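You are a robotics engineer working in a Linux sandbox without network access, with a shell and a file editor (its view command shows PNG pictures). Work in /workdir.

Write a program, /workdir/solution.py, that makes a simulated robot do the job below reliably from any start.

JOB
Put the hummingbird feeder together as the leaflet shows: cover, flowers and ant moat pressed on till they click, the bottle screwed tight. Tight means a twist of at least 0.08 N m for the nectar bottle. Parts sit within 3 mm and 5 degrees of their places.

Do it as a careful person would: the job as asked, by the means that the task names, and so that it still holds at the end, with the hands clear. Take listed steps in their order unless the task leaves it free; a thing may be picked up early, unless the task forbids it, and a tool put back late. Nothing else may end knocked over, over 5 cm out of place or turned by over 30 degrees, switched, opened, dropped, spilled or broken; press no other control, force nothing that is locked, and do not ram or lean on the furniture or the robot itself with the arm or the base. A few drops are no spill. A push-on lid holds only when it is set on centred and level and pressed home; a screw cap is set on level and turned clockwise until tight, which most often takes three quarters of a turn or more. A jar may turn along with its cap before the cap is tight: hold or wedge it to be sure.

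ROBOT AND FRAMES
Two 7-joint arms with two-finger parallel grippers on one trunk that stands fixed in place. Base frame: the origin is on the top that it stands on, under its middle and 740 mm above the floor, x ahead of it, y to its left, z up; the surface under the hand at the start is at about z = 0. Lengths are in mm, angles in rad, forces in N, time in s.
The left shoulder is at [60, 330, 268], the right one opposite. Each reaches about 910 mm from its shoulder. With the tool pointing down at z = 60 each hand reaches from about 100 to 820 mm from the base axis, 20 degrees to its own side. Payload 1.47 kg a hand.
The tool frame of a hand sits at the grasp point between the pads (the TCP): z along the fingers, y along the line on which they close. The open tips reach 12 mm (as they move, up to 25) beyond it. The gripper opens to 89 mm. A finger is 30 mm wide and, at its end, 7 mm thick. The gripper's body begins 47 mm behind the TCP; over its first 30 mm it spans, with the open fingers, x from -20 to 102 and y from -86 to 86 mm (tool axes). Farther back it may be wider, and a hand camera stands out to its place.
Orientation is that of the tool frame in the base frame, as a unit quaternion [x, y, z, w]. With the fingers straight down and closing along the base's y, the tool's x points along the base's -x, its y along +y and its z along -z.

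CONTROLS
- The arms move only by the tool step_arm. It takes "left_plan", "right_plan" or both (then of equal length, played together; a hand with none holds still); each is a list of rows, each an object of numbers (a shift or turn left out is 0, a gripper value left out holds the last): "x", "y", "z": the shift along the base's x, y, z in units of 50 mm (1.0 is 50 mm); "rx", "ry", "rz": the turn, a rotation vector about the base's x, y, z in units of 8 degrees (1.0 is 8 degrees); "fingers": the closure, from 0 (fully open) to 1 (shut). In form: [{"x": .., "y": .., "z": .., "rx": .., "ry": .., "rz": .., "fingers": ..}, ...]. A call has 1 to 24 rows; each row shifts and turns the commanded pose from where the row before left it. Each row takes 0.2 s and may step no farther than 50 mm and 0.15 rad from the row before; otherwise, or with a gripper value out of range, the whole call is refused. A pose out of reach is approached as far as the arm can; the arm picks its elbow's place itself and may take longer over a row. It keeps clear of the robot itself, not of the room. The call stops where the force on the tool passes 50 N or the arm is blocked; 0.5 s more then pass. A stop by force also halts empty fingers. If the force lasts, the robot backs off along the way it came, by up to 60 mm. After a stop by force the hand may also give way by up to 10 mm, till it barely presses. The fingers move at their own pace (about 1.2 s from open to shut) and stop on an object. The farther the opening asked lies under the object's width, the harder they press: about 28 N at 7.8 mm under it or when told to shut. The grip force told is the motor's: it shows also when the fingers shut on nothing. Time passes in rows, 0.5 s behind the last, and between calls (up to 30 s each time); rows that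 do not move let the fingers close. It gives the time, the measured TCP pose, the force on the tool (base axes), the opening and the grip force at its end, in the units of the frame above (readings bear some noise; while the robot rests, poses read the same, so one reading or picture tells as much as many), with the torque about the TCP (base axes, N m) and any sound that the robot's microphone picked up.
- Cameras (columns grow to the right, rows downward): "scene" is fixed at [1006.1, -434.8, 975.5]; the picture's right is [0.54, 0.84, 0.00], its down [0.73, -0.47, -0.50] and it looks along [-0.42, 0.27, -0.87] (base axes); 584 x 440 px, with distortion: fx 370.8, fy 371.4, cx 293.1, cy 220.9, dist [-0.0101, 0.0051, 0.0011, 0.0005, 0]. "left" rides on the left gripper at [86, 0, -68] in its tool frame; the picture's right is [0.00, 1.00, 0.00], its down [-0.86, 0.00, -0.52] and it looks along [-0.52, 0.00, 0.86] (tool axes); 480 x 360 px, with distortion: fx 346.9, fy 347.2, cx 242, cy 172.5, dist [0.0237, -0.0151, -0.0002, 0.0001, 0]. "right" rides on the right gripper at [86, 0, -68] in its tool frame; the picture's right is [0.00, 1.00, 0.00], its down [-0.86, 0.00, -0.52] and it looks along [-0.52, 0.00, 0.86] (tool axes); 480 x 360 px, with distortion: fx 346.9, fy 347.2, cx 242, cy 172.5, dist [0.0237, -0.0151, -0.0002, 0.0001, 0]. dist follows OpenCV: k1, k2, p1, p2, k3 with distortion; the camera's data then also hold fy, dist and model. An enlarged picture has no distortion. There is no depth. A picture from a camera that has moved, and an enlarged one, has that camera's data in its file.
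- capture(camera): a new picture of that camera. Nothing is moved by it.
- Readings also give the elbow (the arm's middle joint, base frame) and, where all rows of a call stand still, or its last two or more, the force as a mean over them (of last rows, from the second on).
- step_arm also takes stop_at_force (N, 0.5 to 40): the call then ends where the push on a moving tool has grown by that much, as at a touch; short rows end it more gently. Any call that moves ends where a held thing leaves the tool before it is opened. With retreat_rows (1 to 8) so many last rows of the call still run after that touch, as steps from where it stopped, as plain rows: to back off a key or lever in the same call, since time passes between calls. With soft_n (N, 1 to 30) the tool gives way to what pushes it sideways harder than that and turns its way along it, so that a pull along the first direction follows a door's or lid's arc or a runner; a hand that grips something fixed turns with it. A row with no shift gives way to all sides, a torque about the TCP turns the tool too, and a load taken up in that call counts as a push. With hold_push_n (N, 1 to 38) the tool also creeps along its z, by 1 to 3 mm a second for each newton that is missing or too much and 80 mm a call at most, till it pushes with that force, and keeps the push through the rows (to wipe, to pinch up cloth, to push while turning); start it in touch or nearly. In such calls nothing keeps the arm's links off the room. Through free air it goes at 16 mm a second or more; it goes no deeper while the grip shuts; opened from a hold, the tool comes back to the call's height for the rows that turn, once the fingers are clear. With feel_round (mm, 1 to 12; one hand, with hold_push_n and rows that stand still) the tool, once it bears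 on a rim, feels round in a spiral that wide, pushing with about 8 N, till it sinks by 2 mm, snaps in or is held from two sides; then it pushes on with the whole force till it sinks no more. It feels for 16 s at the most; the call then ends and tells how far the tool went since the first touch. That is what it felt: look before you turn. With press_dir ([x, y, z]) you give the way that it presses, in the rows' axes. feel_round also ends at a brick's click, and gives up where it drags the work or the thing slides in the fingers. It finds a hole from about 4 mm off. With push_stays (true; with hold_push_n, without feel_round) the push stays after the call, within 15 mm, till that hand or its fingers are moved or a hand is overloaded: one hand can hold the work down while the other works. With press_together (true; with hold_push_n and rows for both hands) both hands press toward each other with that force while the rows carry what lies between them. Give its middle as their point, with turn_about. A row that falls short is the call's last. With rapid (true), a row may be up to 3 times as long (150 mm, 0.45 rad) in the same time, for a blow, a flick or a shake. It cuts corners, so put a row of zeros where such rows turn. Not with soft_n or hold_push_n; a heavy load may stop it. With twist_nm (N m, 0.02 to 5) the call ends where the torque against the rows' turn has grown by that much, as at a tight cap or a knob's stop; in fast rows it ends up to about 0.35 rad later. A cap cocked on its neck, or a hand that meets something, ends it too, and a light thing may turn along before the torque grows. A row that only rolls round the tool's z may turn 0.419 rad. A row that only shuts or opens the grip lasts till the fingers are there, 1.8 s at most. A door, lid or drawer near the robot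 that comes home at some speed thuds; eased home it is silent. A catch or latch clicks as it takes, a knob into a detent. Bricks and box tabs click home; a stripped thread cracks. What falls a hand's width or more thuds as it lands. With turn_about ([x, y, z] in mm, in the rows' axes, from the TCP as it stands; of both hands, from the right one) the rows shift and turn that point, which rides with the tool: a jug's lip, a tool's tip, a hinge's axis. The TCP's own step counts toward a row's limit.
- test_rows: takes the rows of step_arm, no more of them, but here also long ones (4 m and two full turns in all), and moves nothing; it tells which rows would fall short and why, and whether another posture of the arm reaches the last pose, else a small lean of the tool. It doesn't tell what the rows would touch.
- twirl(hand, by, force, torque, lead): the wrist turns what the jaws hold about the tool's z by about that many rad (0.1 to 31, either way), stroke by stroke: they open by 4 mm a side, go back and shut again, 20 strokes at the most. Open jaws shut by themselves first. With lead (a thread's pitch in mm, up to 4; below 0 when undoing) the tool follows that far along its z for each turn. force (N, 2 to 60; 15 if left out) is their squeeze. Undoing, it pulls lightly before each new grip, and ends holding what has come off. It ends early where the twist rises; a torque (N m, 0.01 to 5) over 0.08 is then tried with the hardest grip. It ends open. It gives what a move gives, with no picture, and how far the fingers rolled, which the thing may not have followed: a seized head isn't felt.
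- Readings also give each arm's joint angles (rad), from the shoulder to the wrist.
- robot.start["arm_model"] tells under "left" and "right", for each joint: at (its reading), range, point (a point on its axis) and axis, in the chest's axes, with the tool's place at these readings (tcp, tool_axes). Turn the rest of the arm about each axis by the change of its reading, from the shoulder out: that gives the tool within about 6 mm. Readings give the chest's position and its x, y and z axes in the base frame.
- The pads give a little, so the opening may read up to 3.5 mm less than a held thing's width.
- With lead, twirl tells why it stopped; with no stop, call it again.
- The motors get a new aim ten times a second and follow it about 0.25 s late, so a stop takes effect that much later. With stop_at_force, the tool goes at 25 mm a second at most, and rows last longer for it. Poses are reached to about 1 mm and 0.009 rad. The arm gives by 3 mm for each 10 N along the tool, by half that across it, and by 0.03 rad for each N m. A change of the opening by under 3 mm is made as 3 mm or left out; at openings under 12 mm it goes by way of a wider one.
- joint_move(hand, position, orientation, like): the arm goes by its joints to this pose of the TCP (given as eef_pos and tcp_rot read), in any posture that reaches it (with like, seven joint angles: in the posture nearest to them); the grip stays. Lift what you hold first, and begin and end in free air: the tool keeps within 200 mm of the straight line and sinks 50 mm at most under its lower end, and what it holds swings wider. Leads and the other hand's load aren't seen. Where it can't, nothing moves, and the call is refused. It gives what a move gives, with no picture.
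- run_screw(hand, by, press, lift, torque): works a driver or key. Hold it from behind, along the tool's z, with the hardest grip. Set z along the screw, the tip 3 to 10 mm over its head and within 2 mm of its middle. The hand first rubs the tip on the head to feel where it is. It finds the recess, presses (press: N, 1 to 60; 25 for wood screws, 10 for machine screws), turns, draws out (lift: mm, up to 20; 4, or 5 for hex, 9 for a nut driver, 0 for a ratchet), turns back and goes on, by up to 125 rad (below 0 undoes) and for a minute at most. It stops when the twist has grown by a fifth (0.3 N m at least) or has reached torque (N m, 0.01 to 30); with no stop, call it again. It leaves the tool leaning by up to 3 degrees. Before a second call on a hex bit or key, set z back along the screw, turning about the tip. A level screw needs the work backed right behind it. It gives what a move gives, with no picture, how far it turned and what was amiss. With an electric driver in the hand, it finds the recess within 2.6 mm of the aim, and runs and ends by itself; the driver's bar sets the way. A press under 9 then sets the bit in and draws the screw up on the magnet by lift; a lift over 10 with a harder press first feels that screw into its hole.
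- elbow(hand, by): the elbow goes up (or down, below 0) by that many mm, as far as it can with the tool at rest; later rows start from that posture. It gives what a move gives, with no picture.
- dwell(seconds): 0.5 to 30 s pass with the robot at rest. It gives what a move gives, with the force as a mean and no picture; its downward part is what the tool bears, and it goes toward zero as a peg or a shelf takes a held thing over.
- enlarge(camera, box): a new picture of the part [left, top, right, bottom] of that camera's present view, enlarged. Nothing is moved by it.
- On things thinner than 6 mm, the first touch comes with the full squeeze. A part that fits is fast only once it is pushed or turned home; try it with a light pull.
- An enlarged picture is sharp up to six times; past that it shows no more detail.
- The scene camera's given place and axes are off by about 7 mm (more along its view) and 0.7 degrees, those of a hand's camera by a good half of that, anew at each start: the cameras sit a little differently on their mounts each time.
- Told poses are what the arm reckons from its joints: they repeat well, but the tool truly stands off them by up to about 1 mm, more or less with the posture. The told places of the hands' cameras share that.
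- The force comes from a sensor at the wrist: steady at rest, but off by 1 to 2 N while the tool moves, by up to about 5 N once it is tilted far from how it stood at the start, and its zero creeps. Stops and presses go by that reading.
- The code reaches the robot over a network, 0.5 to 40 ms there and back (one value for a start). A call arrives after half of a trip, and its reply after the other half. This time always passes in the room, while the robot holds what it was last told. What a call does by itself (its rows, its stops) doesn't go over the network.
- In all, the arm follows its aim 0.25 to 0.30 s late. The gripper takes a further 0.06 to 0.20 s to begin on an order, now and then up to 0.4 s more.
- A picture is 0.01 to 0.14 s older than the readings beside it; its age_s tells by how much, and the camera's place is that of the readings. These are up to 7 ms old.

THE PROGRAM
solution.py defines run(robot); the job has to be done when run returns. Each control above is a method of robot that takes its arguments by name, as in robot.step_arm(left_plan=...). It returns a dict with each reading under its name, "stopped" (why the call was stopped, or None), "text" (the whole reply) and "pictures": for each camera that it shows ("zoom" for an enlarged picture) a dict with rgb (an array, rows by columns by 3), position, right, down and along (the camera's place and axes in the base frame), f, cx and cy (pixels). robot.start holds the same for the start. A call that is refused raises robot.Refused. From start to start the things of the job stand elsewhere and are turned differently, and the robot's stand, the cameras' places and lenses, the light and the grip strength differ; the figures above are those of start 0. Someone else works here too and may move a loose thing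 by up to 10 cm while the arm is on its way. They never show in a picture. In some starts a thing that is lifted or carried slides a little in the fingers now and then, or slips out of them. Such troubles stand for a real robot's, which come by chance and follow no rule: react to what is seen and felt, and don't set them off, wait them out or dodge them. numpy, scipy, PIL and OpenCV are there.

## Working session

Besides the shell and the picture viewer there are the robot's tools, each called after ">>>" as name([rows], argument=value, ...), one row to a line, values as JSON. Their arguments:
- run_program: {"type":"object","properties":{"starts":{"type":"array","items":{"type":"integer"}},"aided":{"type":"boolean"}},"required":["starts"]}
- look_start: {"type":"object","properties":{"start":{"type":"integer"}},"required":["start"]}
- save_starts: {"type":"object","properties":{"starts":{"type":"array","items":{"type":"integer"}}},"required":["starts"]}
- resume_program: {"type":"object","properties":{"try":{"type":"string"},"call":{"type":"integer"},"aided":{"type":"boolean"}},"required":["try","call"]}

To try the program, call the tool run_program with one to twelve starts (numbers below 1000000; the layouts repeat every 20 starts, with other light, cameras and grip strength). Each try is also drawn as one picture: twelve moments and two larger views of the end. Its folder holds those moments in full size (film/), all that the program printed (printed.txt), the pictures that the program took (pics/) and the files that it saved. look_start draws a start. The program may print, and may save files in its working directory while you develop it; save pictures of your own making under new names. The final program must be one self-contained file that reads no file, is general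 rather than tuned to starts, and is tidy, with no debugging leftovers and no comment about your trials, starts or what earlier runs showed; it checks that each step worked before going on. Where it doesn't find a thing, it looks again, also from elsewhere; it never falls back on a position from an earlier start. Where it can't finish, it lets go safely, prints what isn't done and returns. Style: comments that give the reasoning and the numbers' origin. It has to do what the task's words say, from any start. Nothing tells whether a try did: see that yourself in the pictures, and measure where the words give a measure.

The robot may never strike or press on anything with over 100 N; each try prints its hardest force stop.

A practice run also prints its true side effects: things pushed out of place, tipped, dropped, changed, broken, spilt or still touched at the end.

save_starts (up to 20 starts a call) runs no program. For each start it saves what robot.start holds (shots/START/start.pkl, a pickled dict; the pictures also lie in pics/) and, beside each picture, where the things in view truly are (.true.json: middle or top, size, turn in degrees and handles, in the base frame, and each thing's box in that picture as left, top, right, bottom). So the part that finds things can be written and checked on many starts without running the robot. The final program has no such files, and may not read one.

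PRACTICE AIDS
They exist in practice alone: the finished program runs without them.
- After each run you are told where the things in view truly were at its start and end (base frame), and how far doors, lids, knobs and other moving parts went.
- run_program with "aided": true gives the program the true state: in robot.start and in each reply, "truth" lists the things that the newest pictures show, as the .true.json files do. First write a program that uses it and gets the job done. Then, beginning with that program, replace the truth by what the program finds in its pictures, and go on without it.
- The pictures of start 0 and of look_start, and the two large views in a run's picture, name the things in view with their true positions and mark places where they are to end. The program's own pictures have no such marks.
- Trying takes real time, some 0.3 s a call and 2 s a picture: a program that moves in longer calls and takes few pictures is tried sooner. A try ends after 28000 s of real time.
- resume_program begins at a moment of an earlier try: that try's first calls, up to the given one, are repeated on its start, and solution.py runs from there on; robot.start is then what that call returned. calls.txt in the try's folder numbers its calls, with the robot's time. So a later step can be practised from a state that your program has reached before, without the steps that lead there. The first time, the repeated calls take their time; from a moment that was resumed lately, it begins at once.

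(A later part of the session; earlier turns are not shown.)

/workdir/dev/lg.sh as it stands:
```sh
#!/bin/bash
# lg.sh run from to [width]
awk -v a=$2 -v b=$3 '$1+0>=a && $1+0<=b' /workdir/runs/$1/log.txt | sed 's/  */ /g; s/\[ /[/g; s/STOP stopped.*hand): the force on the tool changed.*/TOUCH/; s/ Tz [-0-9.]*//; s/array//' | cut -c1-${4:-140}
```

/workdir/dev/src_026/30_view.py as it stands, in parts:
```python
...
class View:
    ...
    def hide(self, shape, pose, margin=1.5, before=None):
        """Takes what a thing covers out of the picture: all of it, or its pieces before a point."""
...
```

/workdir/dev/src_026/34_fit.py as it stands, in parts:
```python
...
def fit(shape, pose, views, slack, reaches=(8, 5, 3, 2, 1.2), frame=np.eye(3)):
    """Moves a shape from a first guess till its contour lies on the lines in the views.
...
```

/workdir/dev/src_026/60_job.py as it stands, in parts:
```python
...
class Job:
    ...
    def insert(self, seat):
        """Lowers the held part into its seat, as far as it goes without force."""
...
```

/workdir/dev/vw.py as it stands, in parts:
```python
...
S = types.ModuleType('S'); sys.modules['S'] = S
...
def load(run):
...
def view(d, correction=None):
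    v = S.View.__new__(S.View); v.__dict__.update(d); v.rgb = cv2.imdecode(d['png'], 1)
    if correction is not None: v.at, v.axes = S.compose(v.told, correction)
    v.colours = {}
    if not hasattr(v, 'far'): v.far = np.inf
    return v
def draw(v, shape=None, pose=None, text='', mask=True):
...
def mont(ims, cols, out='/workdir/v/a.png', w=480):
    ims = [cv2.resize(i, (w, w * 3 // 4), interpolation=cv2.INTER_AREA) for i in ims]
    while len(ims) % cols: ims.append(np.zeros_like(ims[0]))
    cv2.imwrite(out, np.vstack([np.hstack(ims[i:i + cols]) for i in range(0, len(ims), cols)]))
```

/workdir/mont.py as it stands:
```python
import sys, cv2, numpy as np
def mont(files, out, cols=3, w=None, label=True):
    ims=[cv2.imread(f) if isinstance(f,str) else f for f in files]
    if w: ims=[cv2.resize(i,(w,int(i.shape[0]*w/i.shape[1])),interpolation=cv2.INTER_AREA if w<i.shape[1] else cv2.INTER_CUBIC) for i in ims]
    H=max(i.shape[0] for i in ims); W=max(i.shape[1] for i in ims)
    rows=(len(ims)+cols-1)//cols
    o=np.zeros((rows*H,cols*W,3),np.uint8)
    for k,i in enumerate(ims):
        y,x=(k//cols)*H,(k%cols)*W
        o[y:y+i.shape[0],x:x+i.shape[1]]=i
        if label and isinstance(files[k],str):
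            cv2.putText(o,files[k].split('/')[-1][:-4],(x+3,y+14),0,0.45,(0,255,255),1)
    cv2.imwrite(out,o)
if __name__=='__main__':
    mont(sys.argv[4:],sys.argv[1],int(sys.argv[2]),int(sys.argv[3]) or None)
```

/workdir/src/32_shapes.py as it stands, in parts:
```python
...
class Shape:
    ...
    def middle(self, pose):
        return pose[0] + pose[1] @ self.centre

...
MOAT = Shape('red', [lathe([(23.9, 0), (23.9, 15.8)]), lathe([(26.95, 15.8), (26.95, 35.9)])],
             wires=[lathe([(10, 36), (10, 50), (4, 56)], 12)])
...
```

```bash
cd /workdir; dev/lg.sh 026_start1 212 262 150 | grep -v "park"; echo; dev/lg.sh 026_start5 300 408 135 | grep -v "park"
```

```text
216.7 #192 leg<reach<aim l [201. -170.6 160.5] tilt 1 F [0.1 0.4 0.2] w 88.7 q7 -2.37 
216.7 SEE identify bottle v55 [115.1 -212.1 27. ] tilt 90.0 low -0.0 share 0.38 err [9.1 3.9 -0. ] tilt 90 LOW
218.6 #194 leg<reach<aim l [243.5 -99.3 277.6] tilt 1 F [-0.1 0. 0.2] w 88.7 q7 -2.23 
218.6 SPOT bottle [84. -224. 27.] v56
220.8 #196 leg<reach<aim l [84.1 -131.8 129. ] tilt 27 F [1.5 0.1 -0.2] w 88.7 q7 -2.83 
220.8 SEE identify bottle v57 [104.9 -214. 26.7] tilt 90.0 low -0.3 share 0.92 err [-1.1 2. -0.3] tilt 90 
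220.8 PLAN bottle None cpu 0.1
220.8 PLAN bottle ('left', 'grip 10', ([280., 45., 0.]), None, False) cpu 0.8
224.0 #198 fingers<pick<move l [84.2 -131.8 128.8] tilt 27 F [1.2 0.1 -0.4] w 38.4 q7 -2.83 
225.9 #199 leg<reach<pick l [149.8 -151.7 115.8] tilt 30 F [1.2 0.2 -0.8] w 38.4 q7 -1.86 
225.9 SEE confirm bottle v58 [107.1 -213.3 26.9] tilt 90.0 low -0.2 share 0.83 err [1.1 2.7 -0.1] tilt 90 
226.8 #201 line<pick<move l [152.8 -156.4 107.6] tilt 30 F [1.3 -0.1 -0.9] w 38.4 q7 -1.85 
230.4 #202 feel<pick<move l [161.3 -191.6 41.6] tilt 30 F [1.6 -0.1 -0.7] w 38.4 q7 -1.87 
231.7 #203 fingers<pick<move l [161.4 -191.5 41.6] tilt 30 F [1.5 0.1 -0.3] w 26.4 q7 -1.87 
232.9 #204 line<lift<pick l [161.3 -191.2 96.6] tilt 30 F [1.2 -0.1 -1.1] w 26.4 q7 -1.84 
232.9 HAND bottle v59 d [-1. -0. -0.7] [-0. 0.5 -0.1] share 0.44 err [-0.3 1.9 -0.5] tilt 90 LOW
232.9 PRINT the bottle: the bottle is not in the fingers as it should be
236.4 #206 leg<reach<carry l [337.9 43.4 193.3] tilt 30 F [1. -0.5 -0.4] w 26.4 q7 0.04 
237.6 #207 leg<reach<carry l [339. 43.9 83.3] tilt 30 F [1.3 -0.3 -0.2] w 26.4 q7 0.41 
239.8 #208 feel<put_down<recover l [338. 43.5 41.8] tilt 30 F [1.1 -0.3 -0.2] w 26.4 q7 0.63 
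240.9 #209 fingers<release<put_down l [338. 43.5 41.8] tilt 30 F [1.2 -0.2 -0.4] w 38.4 q7 0.63 
242.1 #210 line<release<put_down l [344.9 86.1 115.4] tilt 30 F [1.5 -0.3 -0.2] w 38.4 q7 0.36 
244.3 #211 leg<reach<aim l [280.8 47.1 164.5] tilt 16 F [0.2 -0.3 0.3] w 38.4 q7 1.56 
244.3 SEE identify bottle v60 [279.3 48.5 26.9] tilt 90.0 low -0.1 share 0.99 err [0.3 -0.5 -0.1] tilt 90 
244.3 PLAN bottle ('left', 'grip 0', ([451.4, -143.5, 44.5]), 0.0, True) cpu 0.1
246.5 #213 fingers<pick<bring l [281. 47.2 164.3] tilt 16 F [0.2 -0.2 0.3] w 71.6 q7 1.55 
251.7 #214 leg<reach<pick l [204.7 61.5 89.1] tilt 44 F [1.6 0.6 -1.5] w 71.6 q7 -2.37 
251.7 SEE confirm bottle v61 [278.5 50.2 26.8] tilt 90.0 low -0.2 share 0.96 err [-0.5 1.2 -0.2] tilt 90 
252.5 #216 line<pick<bring l [211.9 61.7 81. ] tilt 44 F [1.3 0.6 -1.5] w 71.6 q7 -2.43 
256.1 #217 feel<pick<bring l [262.8 53.2 28.3] tilt 44 F [1.7 0.8 -1.4] w 71.6 q7 -2.71 
258.0 #218 fingers<pick<bring l [262.6 53.2 28.5] tilt 44 F [1.5 0.9 -1.1] w 53.6 q7 -2.71 
259.0 #219 line<lift<pick l [262.6 53.5 83.2] tilt 44 F [1.6 0.6 -2.3] w 53.6 q7 -2.40 
259.0 HAND bottle v62 d [-0.3 -0. 0.9] [0. -0.3 -0.7] share 0.97 err [-0.5 1.3 -1.3] tilt 90 
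261.4 #221 leg<reach<carry l [337.1 14.7 126.7] tilt 11 F [-0.3 0.4 -0.1] w 53.6 q7 -1.75 

300.4 #241 fingers<pick<bring l [362.9 187.2 136.7] tilt 1 F [0.2 -0.3 -0.1] w 68.7 q7 0.62 
301.4 #242 leg<reach<pick l [355.6 201.1 93.2] tilt 0 F [0.1 -0.8 -0.1] w 68.7 q7 0.51 
301.4 SEE confirm moat v63 [355.1 202. 27.4] tilt 0.0 low -0.6 share 0.98 err [0.1 -0. -0.6] tilt 0 
302.2 #244 line<pick<bring l [354.6 202.2 82.7] tilt 0 F [0.4 0.2 -0.1] w 68.7 q7 0.47 
304.5 #245 feel<pick<bring l [355.8 202.3 39.3] tilt 0 F [0.6 0. 0.1] w 68.7 q7 0.48 
306.4 #246 fingers<pick<bring l [355.8 202.4 39.4] tilt 0 F [0.5 0.2 0.2] w 53.9 q7 0.48 
307.4 #247 line<lift<pick l [356.2 201.9 94.8] tilt 0 F [0.5 -0.5 -0.3] w 53.9 q7 0.48 
307.4 HAND moat v64 d [-1. -0.1 0.4] [0. 0.3 -0. ] share 0.94 err [-0.5 0.9 -0.9] tilt 0 
309.8 #249 leg<reach<carry l [192.5 138.1 269.8] tilt 0 F [0.2 -0.6 -0.6] w 53.9 q7 0.49 
310.9 #250 leg<reach<carry l [192.3 137.7 229.4] tilt 0 F [0.3 -0.2 -0.5] w 53.9 q7 0.53 
310.9 HAND moat v65 d [-0.9 -0.1 0.3] [0. 0.2 0. ] share 0.94 err [-0.2 0.6 -0.8] tilt 1 
310.9 SEE track cover v66 [193.8 134.3 45.2] tilt 0.0 low 30.1 share 0.82 err [-1.2 -0.7 0.2] tilt 0 
312.1 dwell [0.5, -0.3, -0.5] [-0.2, 0.0, 0.2]
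313.2 #254 feel<lower<insert l [193.8 133.7 217.1] tilt 0 F [0.2 -0.1 -0.3] w 53.9 q7 0.54 
314.1 #255 feel<lower<insert l [193.2 133. 210.2] tilt 0 F [0.2 -0.1 -0.1] w 53.9 q7 0.53 
315.3 #256 feel<lower<insert l [193.4 132.8 202.1] tilt 0 F [0. -0.1 -0.3] w 53.9 q7 0.53 TOUCH
316.0 #257 line<lower<insert l [193.4 133.1 210.4] tilt 0 F [0.3 -0.2 0. ] w 53.9 q7 0.54 
317.1 dwell [0.4, -0.2, 0.0] [0.0, -0.1, 0.1]
317.8 #259 line<lower<insert l [193.1 133.8 229.5] tilt 0 F [0.3 0.2 -0.1] w 53.9 q7 0.55 
317.8 HAND moat v67 d [-0.9 -0.1 0.2] [0.1 -0.2 -0. ] share 0.94 err [-0.5 0.4 -0.4] tilt 1 
317.8 SEE track cover v68 [192.6 131.8 45. ] tilt 0.0 low 30.0 share 0.82 err [-2.4 -3.2 0. ] tilt 0 
319.1 dwell [0.3, 0.1, 0.0] [0.0, -0.2, 0.3]
320.1 #263 feel<lower<insert l [192.3 130.9 217.1] tilt 0 F [0.1 0. -0.5] w 53.9 q7 0.54 
321.0 #264 feel<lower<insert l [191.5 130.6 210.2] tilt 0 F [0.4 0. -0.4] w 53.9 q7 0.54 
322.2 #265 feel<lower<insert l [191.8 130.5 203.5] tilt 0 F [0.1 -0.1 0.4] w 53.9 q7 0.53 TOUCH
322.9 #266 line<lower<insert l [191.9 131. 211.7] tilt 0 F [0.3 0.1 -0.6] w 53.9 q7 0.54 
324.0 dwell [0.6, -0.1, -0.5] [0.2, 0.1, 0.3]
324.7 #268 line<lower<insert l [191.6 131.1 229.9] tilt 0 F [0.4 -0.1 -0.2] w 53.9 q7 0.54 
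324.7 HAND moat v69 d [-0.9 -0.1 0.2] [0.1 -0.4 -0. ] share 0.94 err [-0.1 -0.1 -1.3] tilt 1 
324.7 SEE track cover v70 [192.8 131.4 45. ] tilt 0.0 low 30.0 share 0.82 err [-2.2 -3.6 0. ] tilt 0 
325.9 dwell [0.1, -0.1, -0.4] [0.2, 0.0, 0.4]
327.0 #272 feel<lower<insert l [195.8 130.6 217.2] tilt 0 F [0.1 0.1 0. ] w 53.9 q7 0.55 
327.9 #273 feel<lower<insert l [194.2 130.1 208.9] tilt 0 F [0.6 -0.1 -0.1] w 53.9 q7 0.54 
329.1 #274 feel<lower<insert l [194.3 129.9 203.4] tilt 0 F [0.1 0. 0.4] w 53.9 q7 0.54 TOUCH
329.8 #275 line<lower<insert l [194.2 130.4 211.6] tilt 0 F [0.6 0.1 0.1] w 53.9 q7 0.55 
330.8 dwell [0.3, 0.1, -0.1] [0.2, -0.1, 0.3]
331.6 #277 line<lower<insert l [194.6 131.1 229.6] tilt 1 F [-0.3 -0.3 -0.7] w 53.9 q7 0.55 
331.6 HAND moat v71 d [-0.9 -0.1 0.2] [0.1 -0.4 0. ] share 0.94 err [0. 0.8 -0.3] tilt 1 
331.6 SEE track cover v72 [193.5 131.2 45. ] tilt 0.0 low 30.0 share 0.82 err [-1.5 -2.8 0. ] tilt 0 
332.8 dwell [-0.4, 0.0, -0.4] [0.3, -0.1, 0.3]
333.9 #281 feel<lower<insert l [190.4 130.1 217.7] tilt 0 F [0.3 -0.4 -0.5] w 53.9 q7 0.54 
334.8 #282 feel<lower<insert l [190.8 129.9 209.8] tilt 0 F [0.4 0. -0.4] w 53.9 q7 0.54 
336.0 #283 feel<lower<insert l [190.7 130. 203.5] tilt 0 F [0. 0.2 0.2] w 53.9 q7 0.54 TOUCH
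336.7 #284 line<lower<insert l [190.8 130.3 211.2] tilt 0 F [0.1 -0.3 -0.5] w 53.9 q7 0.54 
337.8 dwell [-0.1, -0.1, -0.5] [0.0, 0.3, 0.4]
338.5 #286 line<lower<insert l [190.7 130.7 230.4] tilt 0 F [-0.1 0. -0.5] w 53.9 q7 0.55 
338.5 HAND moat v73 d [-0.9 -0.1 0.2] [0.1 -0.4 -0. ] share 0.93 err [-0.1 0.4 -1. ] tilt 1 
338.5 SEE track cover v74 [193.7 130.8 45. ] tilt 0.0 low 30.0 share 0.80 err [-2.3 -3.2 0. ] tilt 0 
339.8 dwell [0.1, 0.0, -0.5] [0.1, 0.1, 0.3]
340.9 #290 feel<lower<insert l [193.1 132.6 217.1] tilt 1 F [0.1 0.3 0. ] w 53.9 q7 0.55 
341.8 #291 feel<lower<insert l [193.1 132.5 209.2] tilt 0 F [0.2 0.4 -0.2] w 53.9 q7 0.56 
343.0 #292 feel<lower<insert l [193.4 131.8 202.3] tilt 0 F [0.2 0. -0.1] w 53.9 q7 0.55 TOUCH
343.7 #293 line<lower<insert l [193.3 132. 210.6] tilt 0 F [0.3 -0.2 -0.6] w 53.9 q7 0.55 
344.8 dwell [0.1, -0.1, -0.6] [0.2, -0.2, 0.4]
345.5 #295 line<lower<insert l [192.8 132.6 229.7] tilt 1 F [0.3 0.1 -0.5] w 53.9 q7 0.56 
345.5 HAND moat v75 d [-0.9 -0.1 0.1] [0.1 -0.7 -0. ] share 0.94 err [0.3 0.1 -0.2] tilt 1 
345.5 SEE track cover v76 [192.2 130.4 45. ] tilt 0.0 low 30.0 share 0.81 err [-1.8 -2.6 0. ] tilt 0 
346.8 dwell [0.4, -0.1, -0.3] [0.3, -0.1, 0.4]
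347.9 #299 feel<lower<insert l [192.6 127.4 217.1] tilt 1 F [0.3 -0.1 -0.1] w 53.9 q7 0.55 
348.7 #300 feel<lower<insert l [192.1 127.2 209.6] tilt 1 F [0.4 0.2 0.5] w 53.9 q7 0.56 
349.9 #301 feel<lower<insert l [191.4 127.1 203.7] tilt 1 F [0.3 0.3 0.5] w 53.9 q7 0.55 TOUCH
350.6 #302 line<lower<insert l [191.2 127.1 211.5] tilt 1 F [0.4 0.4 -0.4] w 53.9 q7 0.55 
351.7 dwell [0.4, 0.2, -0.7] [0.2, 0.1, 0.6]
352.4 #304 line<lower<insert l [192. 127.6 229.8] tilt 1 F [0.5 0.2 -0.1] w 53.9 q7 0.55 
352.4 PRINT the ant moat: the moat does not go in
354.7 #305 leg<reach<carry l [295. -46.3 117.4] tilt 1 F [0.3 0.2 0.2] w 53.9 q7 0.57 
355.6 #306 leg<reach<carry l [295.1 -46.5 77.3] tilt 1 F [0.4 0.2 0. ] w 53.9 q7 0.56 
357.6 #307 feel<put_down<recover l [295. -45.8 40.1] tilt 1 F [0.5 0.4 0. ] w 53.9 q7 0.56 
358.8 #308 fingers<release<put_down l [295.2 -45.6 40.1] tilt 1 F [0.6 0.1 0.3] w 69.9 q7 0.56 
359.7 #309 line<release<put_down l [294.6 -45.2 95.3] tilt 1 F [0.3 -0.1 -0.1] w 69.9 q7 0.57 
361.7 #310 leg<reach<aim l [280. -53.8 136.8] tilt 1 F [0.2 -0.1 -0.3] w 69.9 q7 1.60 
361.7 SEE identify moat v77 [294.6 -44.9 27.9] tilt 0.0 low -0.1 share 0.99 err [-0.4 0.1 -0.1] tilt 0 
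361.7 PLAN moat ('right', 'grip 0', ([192.2, 130.4, 152. ]), 0.0, True) cpu 0.1
366.1 #313 fingers<pick<bring r [249.2 -421.3 558.4] tilt 0 F [-0.2 -0.1 0.3] w 69.9 q7 -0.44 
368.6 #314 leg<reach<pick r [294.8 -44.1 94.1] tilt 0 F [0.1 -0.2 0. ] w 69.9 q7 -0.39 
368.6 SEE confirm moat v78 [294.2 -46.1 27.5] tilt 0.0 low -0.5 share 0.99 err [-0.8 -1.1 -0.5] tilt 0 
369.5 #316 line<pick<bring r [294.6 -46.9 83. ] tilt 0 F [0.1 -0.1 0.1] w 69.9 q7 -0.31 
371.8 #317 feel<pick<bring r [293.5 -46.6 38.6] tilt 0 F [-0.4 0. 0.2] w 69.9 q7 -0.29 
373.7 #318 fingers<pick<bring r [293.5 -46.6 38.9] tilt 0 F [-0.3 0. 0.3] w 55.1 q7 -0.29 
374.9 #319 line<lift<pick r [293.9 -45.9 93.9] tilt 0 F [0.1 -0.2 -0.2] w 55.1 q7 -0.30 
374.9 HAND moat v79 d [0.8 -0.1 0.2] [0.1 0.1 0. ] share 1.00 err [-1.3 -1.4 -0.3] tilt 0 
376.2 #321 leg<reach<carry r [260.2 51.9 198.4] tilt 0 F [-0.2 -0.2 -0.2] w 55.1 q7 -0.30 
377.4 #322 leg<reach<carry r [192.1 129.1 269.5] tilt 0 F [0.1 0.1 -0.3] w 55.1 q7 -0.28 
378.5 #323 leg<reach<carry r [192.4 128.8 228.9] tilt 0 F [0.1 -0.3 0.1] w 55.1 q7 -0.27 
378.5 HAND moat v80 d [0.7 -0.1 0.3] [0.1 0.1 -0. ] share 1.00 err [-1. -1.6 -0.5] tilt 0 
378.5 SEE track cover v81 [192.7 132.1 45.3] tilt 0.0 low 30.3 share 0.94 err [-1.3 -0.9 0.3] tilt 0 
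379.7 dwell [0.4, 0.1, -0.4] [-0.1, 0.0, 0.1]
380.8 #327 feel<lower<insert r [193.3 130.2 217.2] tilt 0 F [-0.1 -0.2 -0.1] w 55.1 q7 -0.27 
381.6 #328 feel<lower<insert r [192.4 130.6 209. ] tilt 0 F [-0.1 0. -0.1] w 55.1 q7 -0.27 
383.2 #329 feel<lower<insert r [193.1 131.5 192.7] tilt 1 F [0.2 -0.1 0.7] w 55.1 q7 -0.26 TOUCH
384.0 #330 line<shift<press r [193.3 132. 192.4] tilt 0 F [0.3 -0.9 4.8] w 55.1 q7 -0.26 
384.7 #331 line<shift<press r [193.3 132.1 192.3] tilt 0 F [0.3 -1.7 9.7] w 55.1 q7 -0.26 
385.5 #332 line<shift<press r [193.6 132.2 192.2] tilt 0 F [-0.6 -2.4 14.5] w 55.1 q7 -0.26 
386.2 #333 line<shift<press r [193.5 132. 192.1] tilt 0 F [-0.4 -1.7 16.7] w 55.1 q7 -0.26 
387.0 #334 line<shift<press r [193.7 132.1 192. ] tilt 0 F [-1.2 -2.1 21.4] w 55.1 q7 -0.26 
387.7 #335 line<shift<press r [193.6 131.8 189.8] tilt 1 F [-1.1 -0.1 22. ] w 54.8 q7 -0.26 
388.5 #336 line<shift<press r [193.6 131.9 187.2] tilt 1 F [0. -0.3 23.1] w 54.8 q7 -0.26 
389.2 #337 line<shift<press r [193.2 131.6 187.9] tilt 0 F [0.2 -0.6 2.4] w 54.8 q7 -0.26 
390.4 #338 fingers<release<click_in r [193.3 131.4 186.9] tilt 0 F [0. 0. 0.6] w 70.5 q7 -0.26 
391.3 #339 line<release<click_in r [192.8 132.2 243. ] tilt 0 F [-0.2 -0.5 -0.1] w 70.5 q7 -0.27 
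393.1 #340 fingers<come_above<tamp r [193. 132. 243.1] tilt 0 F [-0.4 0. 0.3] w 0.0 q7 -0.27 
394.1 #341 leg<reach<come_above r [192.7 132.1 269. ] tilt 0 F [-0.6 -0.3 -0.2] w 0.0 q7 -0.28 
394.1 SEE track cover v82 [191.9 131.5 45.3] tilt 0.0 low 30.2 share 0.95 err [-2.1 -1.5 0.3] tilt 0 
395.0 #343 line<come_above<tamp r [192.3 131.3 258.9] tilt 0 F [-0.2 -0.2 0. ] w 0.0 q7 -0.28 
396.1 dwell [0.4, 0.2, -0.5] [-0.2, -0.1, 0.1]
398.0 #345 feel<tamp<click_in r [192.2 132. 233.3] tilt 0 F [-0.6 -0.3 1.4] w 0.0 q7 -0.26 TOUCH
398.8 #346 line<shift<press r [192.3 132.4 233.1] tilt 0 F [-0.3 -1.6 5.1] w 0.0 q7 -0.26 
399.5 #347 line<shift<press r [192.2 132.4 232.9] tilt 0 F [-0.2 -1.9 9.7] w 0.0 q7 -0.26 
400.2 #348 line<shift<press r [192.2 132.3 232.5] tilt 0 F [-0.5 -1.3 14.1] w 0.0 q7 -0.26 
401.0 #349 line<shift<press r [192.1 132.1 232.4] tilt 1 F [-0.5 -1.5 16.8] w 0.0 q7 -0.26 
401.8 #350 line<shift<press r [192.2 132.5 232.3] tilt 1 F [-1. -2.3 21.2] w 0.0 q7 -0.26 
402.5 #351 line<shift<press r [192.1 132.5 232.2] tilt 1 F [-0.6 -2.4 25. ] w 0.0 q7 -0.26 
403.2 #352 line<shift<press r [192. 132.3 232. ] tilt 1 F [-0.1 -1.1 28.7] w 0.0 q7 -0.26 
404.0 #353 line<shift<press r [191.9 132. 231. ] tilt 2 F [-0.8 -1.7 31.4] w 0.0 q7 -0.26 heard: snap
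404.7 #354 line<shift<press r [191.9 131.8 231.9] tilt 0 F [-0.1 -0.8 3. ] w 0.0 q7 -0.26 
405.7 #355 line<shift<tamp r [191.6 131.4 265.4] tilt 0 F [-0.4 -0.4 0.1] w 0.0 q7 -0.27 
```

```bash
cd /workdir && python3 mont.py v/a.png 3 480 runs/026_start5/ov/0{65,66,68,81,82}_*.jpg runs/026_start1/ov/059*.jpg; grep calib runs/026_start5/log.txt | cut -c1-90; for r in runs/026_start*; do echo $r $(grep -A1 "HAND moat" $r/log.txt | grep "SEE track" | sed 's/.*share//; s/  */ /g; s/tilt.*//' | head -3); done; grep -c "lower<insert.*STOP" runs/026_start*/log.txt | tr '\n' ' '; grep -c "dwell" runs/026_start*/log.txt | tr '\n' ' '
```

```text
  5.8 calib left [ 5.5  1.9 -6.2] 1.00
 22.7 calib right [ 2.1 -7.   4.5] 1.00
runs/026_start0 0.90 err [0.5 0. 0.3]
runs/026_start1 0.85 err [1.2 0.5 0.1]
runs/026_start12
runs/026_start14 0.87 err [0.7 1.5 0.2]
runs/026_start15 0.95 err [ 1.3 -1.6 0.2]
runs/026_start16 0.83 err [ 0.3 -0.5 0.3]
runs/026_start17 0.86 err [0.1 0.2 0.3]
runs/026_start2 0.89 err [ 0.6 -1.2 0. ]
runs/026_start3 0.90 err [-1.1 0.5 0. ]
runs/026_start4 0.90 err [-2.2 -1.9 0. ] 0.82 err [-2.2 -2.5 0. ] 0.80 err [-2.7 -2. -0. ]
runs/026_start5 0.82 err [-1.2 -0.7 0.2] 0.82 err [-2.4 -3.2 0. ] 0.82 err [-2.2 -3.6 0. ]
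runs/026_start9 0.97 err [-0.8 -0.6 0.1]
runs/026_start0/log.txt:8 runs/026_start1/log.txt:8 runs/026_start12/log.txt:5 runs/026_start14/log.txt:7 runs/026_start15/log.txt:7 runs/026_start16/log.txt:9 runs/026_start17/log.txt:7 runs/026_start2/log.txt:7 runs/026_start3/log.txt:7 runs/026_start4/log.txt:9 runs/026_start5/log.txt:13 runs/026_start9/log.txt:7 runs/026_start0/log.txt:8 runs/026_start1/log.txt:10 runs/026_start12/log.txt:5 runs/026_start14/log.txt:9 runs/026_start15/log.txt:8 runs/026_start16/log.txt:10 runs/026_start17/log.txt:9 runs/026_start2/log.txt:8 runs/026_start3/log.txt:8 runs/026_start4/log.txt:12 runs/026_start5/log.txt:21 runs/026_start9/log.txt:8 
```

View /workdir/v/a.png

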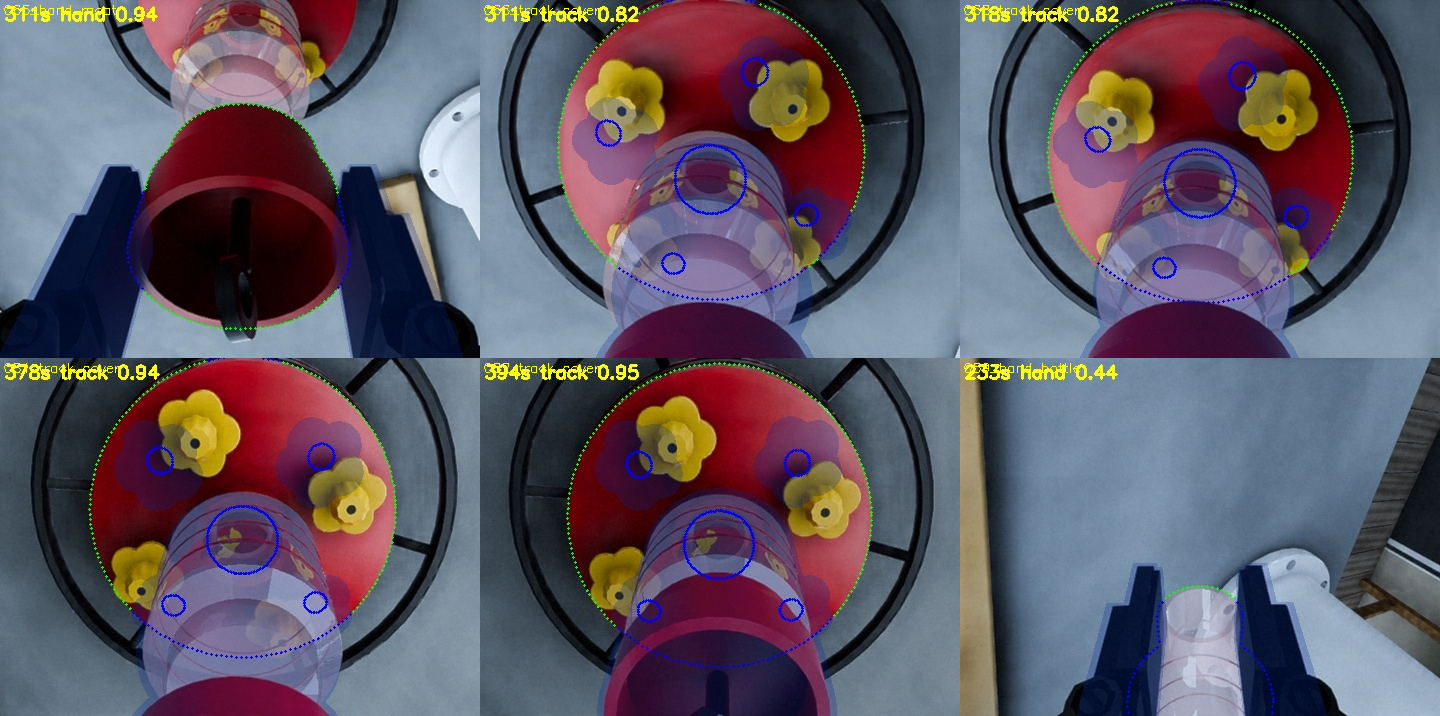

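```bash
cd /workdir/dev && cat > m1.py <<'E'
from vw import *
import re
ims=[]; E=[]
for run in sorted(glob.glob('/workdir/runs/026_*')+glob.glob('/workdir/runs/017_*')):
    run=run.split('/')[-1]; V,F=load(run); n=0
    F=[f for f in F if 'guess' not in f['name']]
    for a,b in zip(F,F[1:]):
        if a['name']=='hand_moat' and b['name']=='track_cover' and n<2:
            n+=1; out=[]
            tb=[t['centre'] for t in V[b['id']]['truth'] if 'bottle' in t['name']]; tm=[t['centre'] for t in V[a['id']]['truth'] if 'moat' in t['name']]
            if not tb or not tm: continue
            em=S.MOAT.middle(a['pose'])-tm[0]; ec=b['pose'][0]-tb[0]
            for f in (a,b):
                v=view(V[f['id']]); v.hide(S.MOAT,a['pose'])
                start=np.r_[b['pose'][0][:2],44.5],np.eye(3)
                p,s=S.fit(S.BOTTLE,start,[v],(3,3,.3,.003,.003,.01),(5,3,2,1.2))
                out+=[(p[0]-tb[0]-em)[:2],round(s,2)]
                if run[-1] in '45' and run[:3]=='026': ims.append(draw(v,S.BOTTLE,p,run[-3:]+' %.2f'%s))
            print(run,'cover',(ec-em)[:2],'bottle',*out); E.append([(ec-em)[:2],out[0],out[2]])
E=np.array(E); print(np.sqrt((E**2).sum(2).mean(0)),np.linalg.norm(E,axis=2).max(0))
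mont(ims[:9],3)
E
python3 m1.py
```

```text
017_start10 cover [-0.2  -0.75] bottle [-0.35 -0.8 ] 0.91 [-0.2  -0.62] 0.93
017_start11 cover [-2.98 -1.2 ] bottle [-1.32 -0.58] 0.86 [-1.09 -0.56] 0.9
017_start11 cover [-3.4  -0.52] bottle [-1.4  -0.08] 0.85 [-1.14 -0.  ] 0.93
017_start13 cover [-0.9   2.26] bottle [-0.77  0.09] 0.87 [-0.49  0.08] 0.92
017_start13 cover [-0.82  3.44] bottle [-0.73  1.41] 0.9 [-0.64  1.32] 0.91
017_start14 cover [ 0.07 55.28] bottle [ 0.31 55.4 ] 0.22 [ 0.75 55.19] 0.2
017_start15 cover [ 0.75 -2.31] bottle [ 0.61 -1.71] 1.0 [ 0.51 -1.76] 1.0
017_start17 cover [1.13 0.67] bottle [0.86 0.74] 0.9 [0.83 0.74] 0.97
017_start18 cover [0.15 0.57] bottle [0.03 0.93] 0.92 [-0.07  0.68] 0.95
017_start19 cover [ 0.96 -1.1 ] bottle [ 0.7  -1.11] 0.93 [ 0.73 -1.1 ] 0.95
017_start8 cover [1.14 0.22] bottle [ 0.28 -0.25] 0.94 [ 0.44 -0.32] 0.99
026_start0 cover [ 0.85 -0.76] bottle [ 0.   -0.44] 0.78 [ 0.32 -0.63] 0.89
026_start1 cover [ 0.74 -0.38] bottle [ 0.35 -0.4 ] 0.85 [ 0.46 -0.65] 0.94
026_start14 cover [0.69 0.84] bottle [0.18 0.49] 0.92 [0.48 0.57] 0.95
026_start15 cover [ 0.95 -2.13] bottle [ 0.51 -1.47] 0.96 [ 0.72 -1.61] 0.97
026_start16 cover [ 1.78 -0.31] bottle [ 1.47 -0.2 ] 0.92 [ 1.53 -0.36] 0.98
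026_start17 cover [ 0.32 -1.06] bottle [-0.   -0.59] 0.87 [ 0.11 -0.64] 0.94
026_start2 cover [ 0.45 -1.22] bottle [ 0.39 -0.76] 0.95 [ 0.39 -0.8 ] 1.0
026_start3 cover [-1.11  1.25] bottle [0.51 1.06] 0.79 [-0.49  1.24] 0.95
026_start4 cover [-1.88 -2.19] bottle [-0.65 -0.96] 0.81 [-0.83 -0.77] 0.84
026_start4 cover [-1.75 -2.32] bottle [ 0.49 -0.99] 0.81 [-0.2  -0.67] 0.86
026_start5 cover [-0.92 -1.3 ] bottle [-0.56 -0.54] 0.89 [-0.77 -0.76] 0.91
026_start5 cover [-1.9  -3.61] bottle [-0.5  -1.12] 0.9 [-0.81 -1.31] 0.92
026_start9 cover [-0.78 -1.37] bottle [-0.66 -0.99] 0.98 [-0.59 -1.09] 1.0
[11.48 11.36 11.32] [55.28 55.4  55.19]
```

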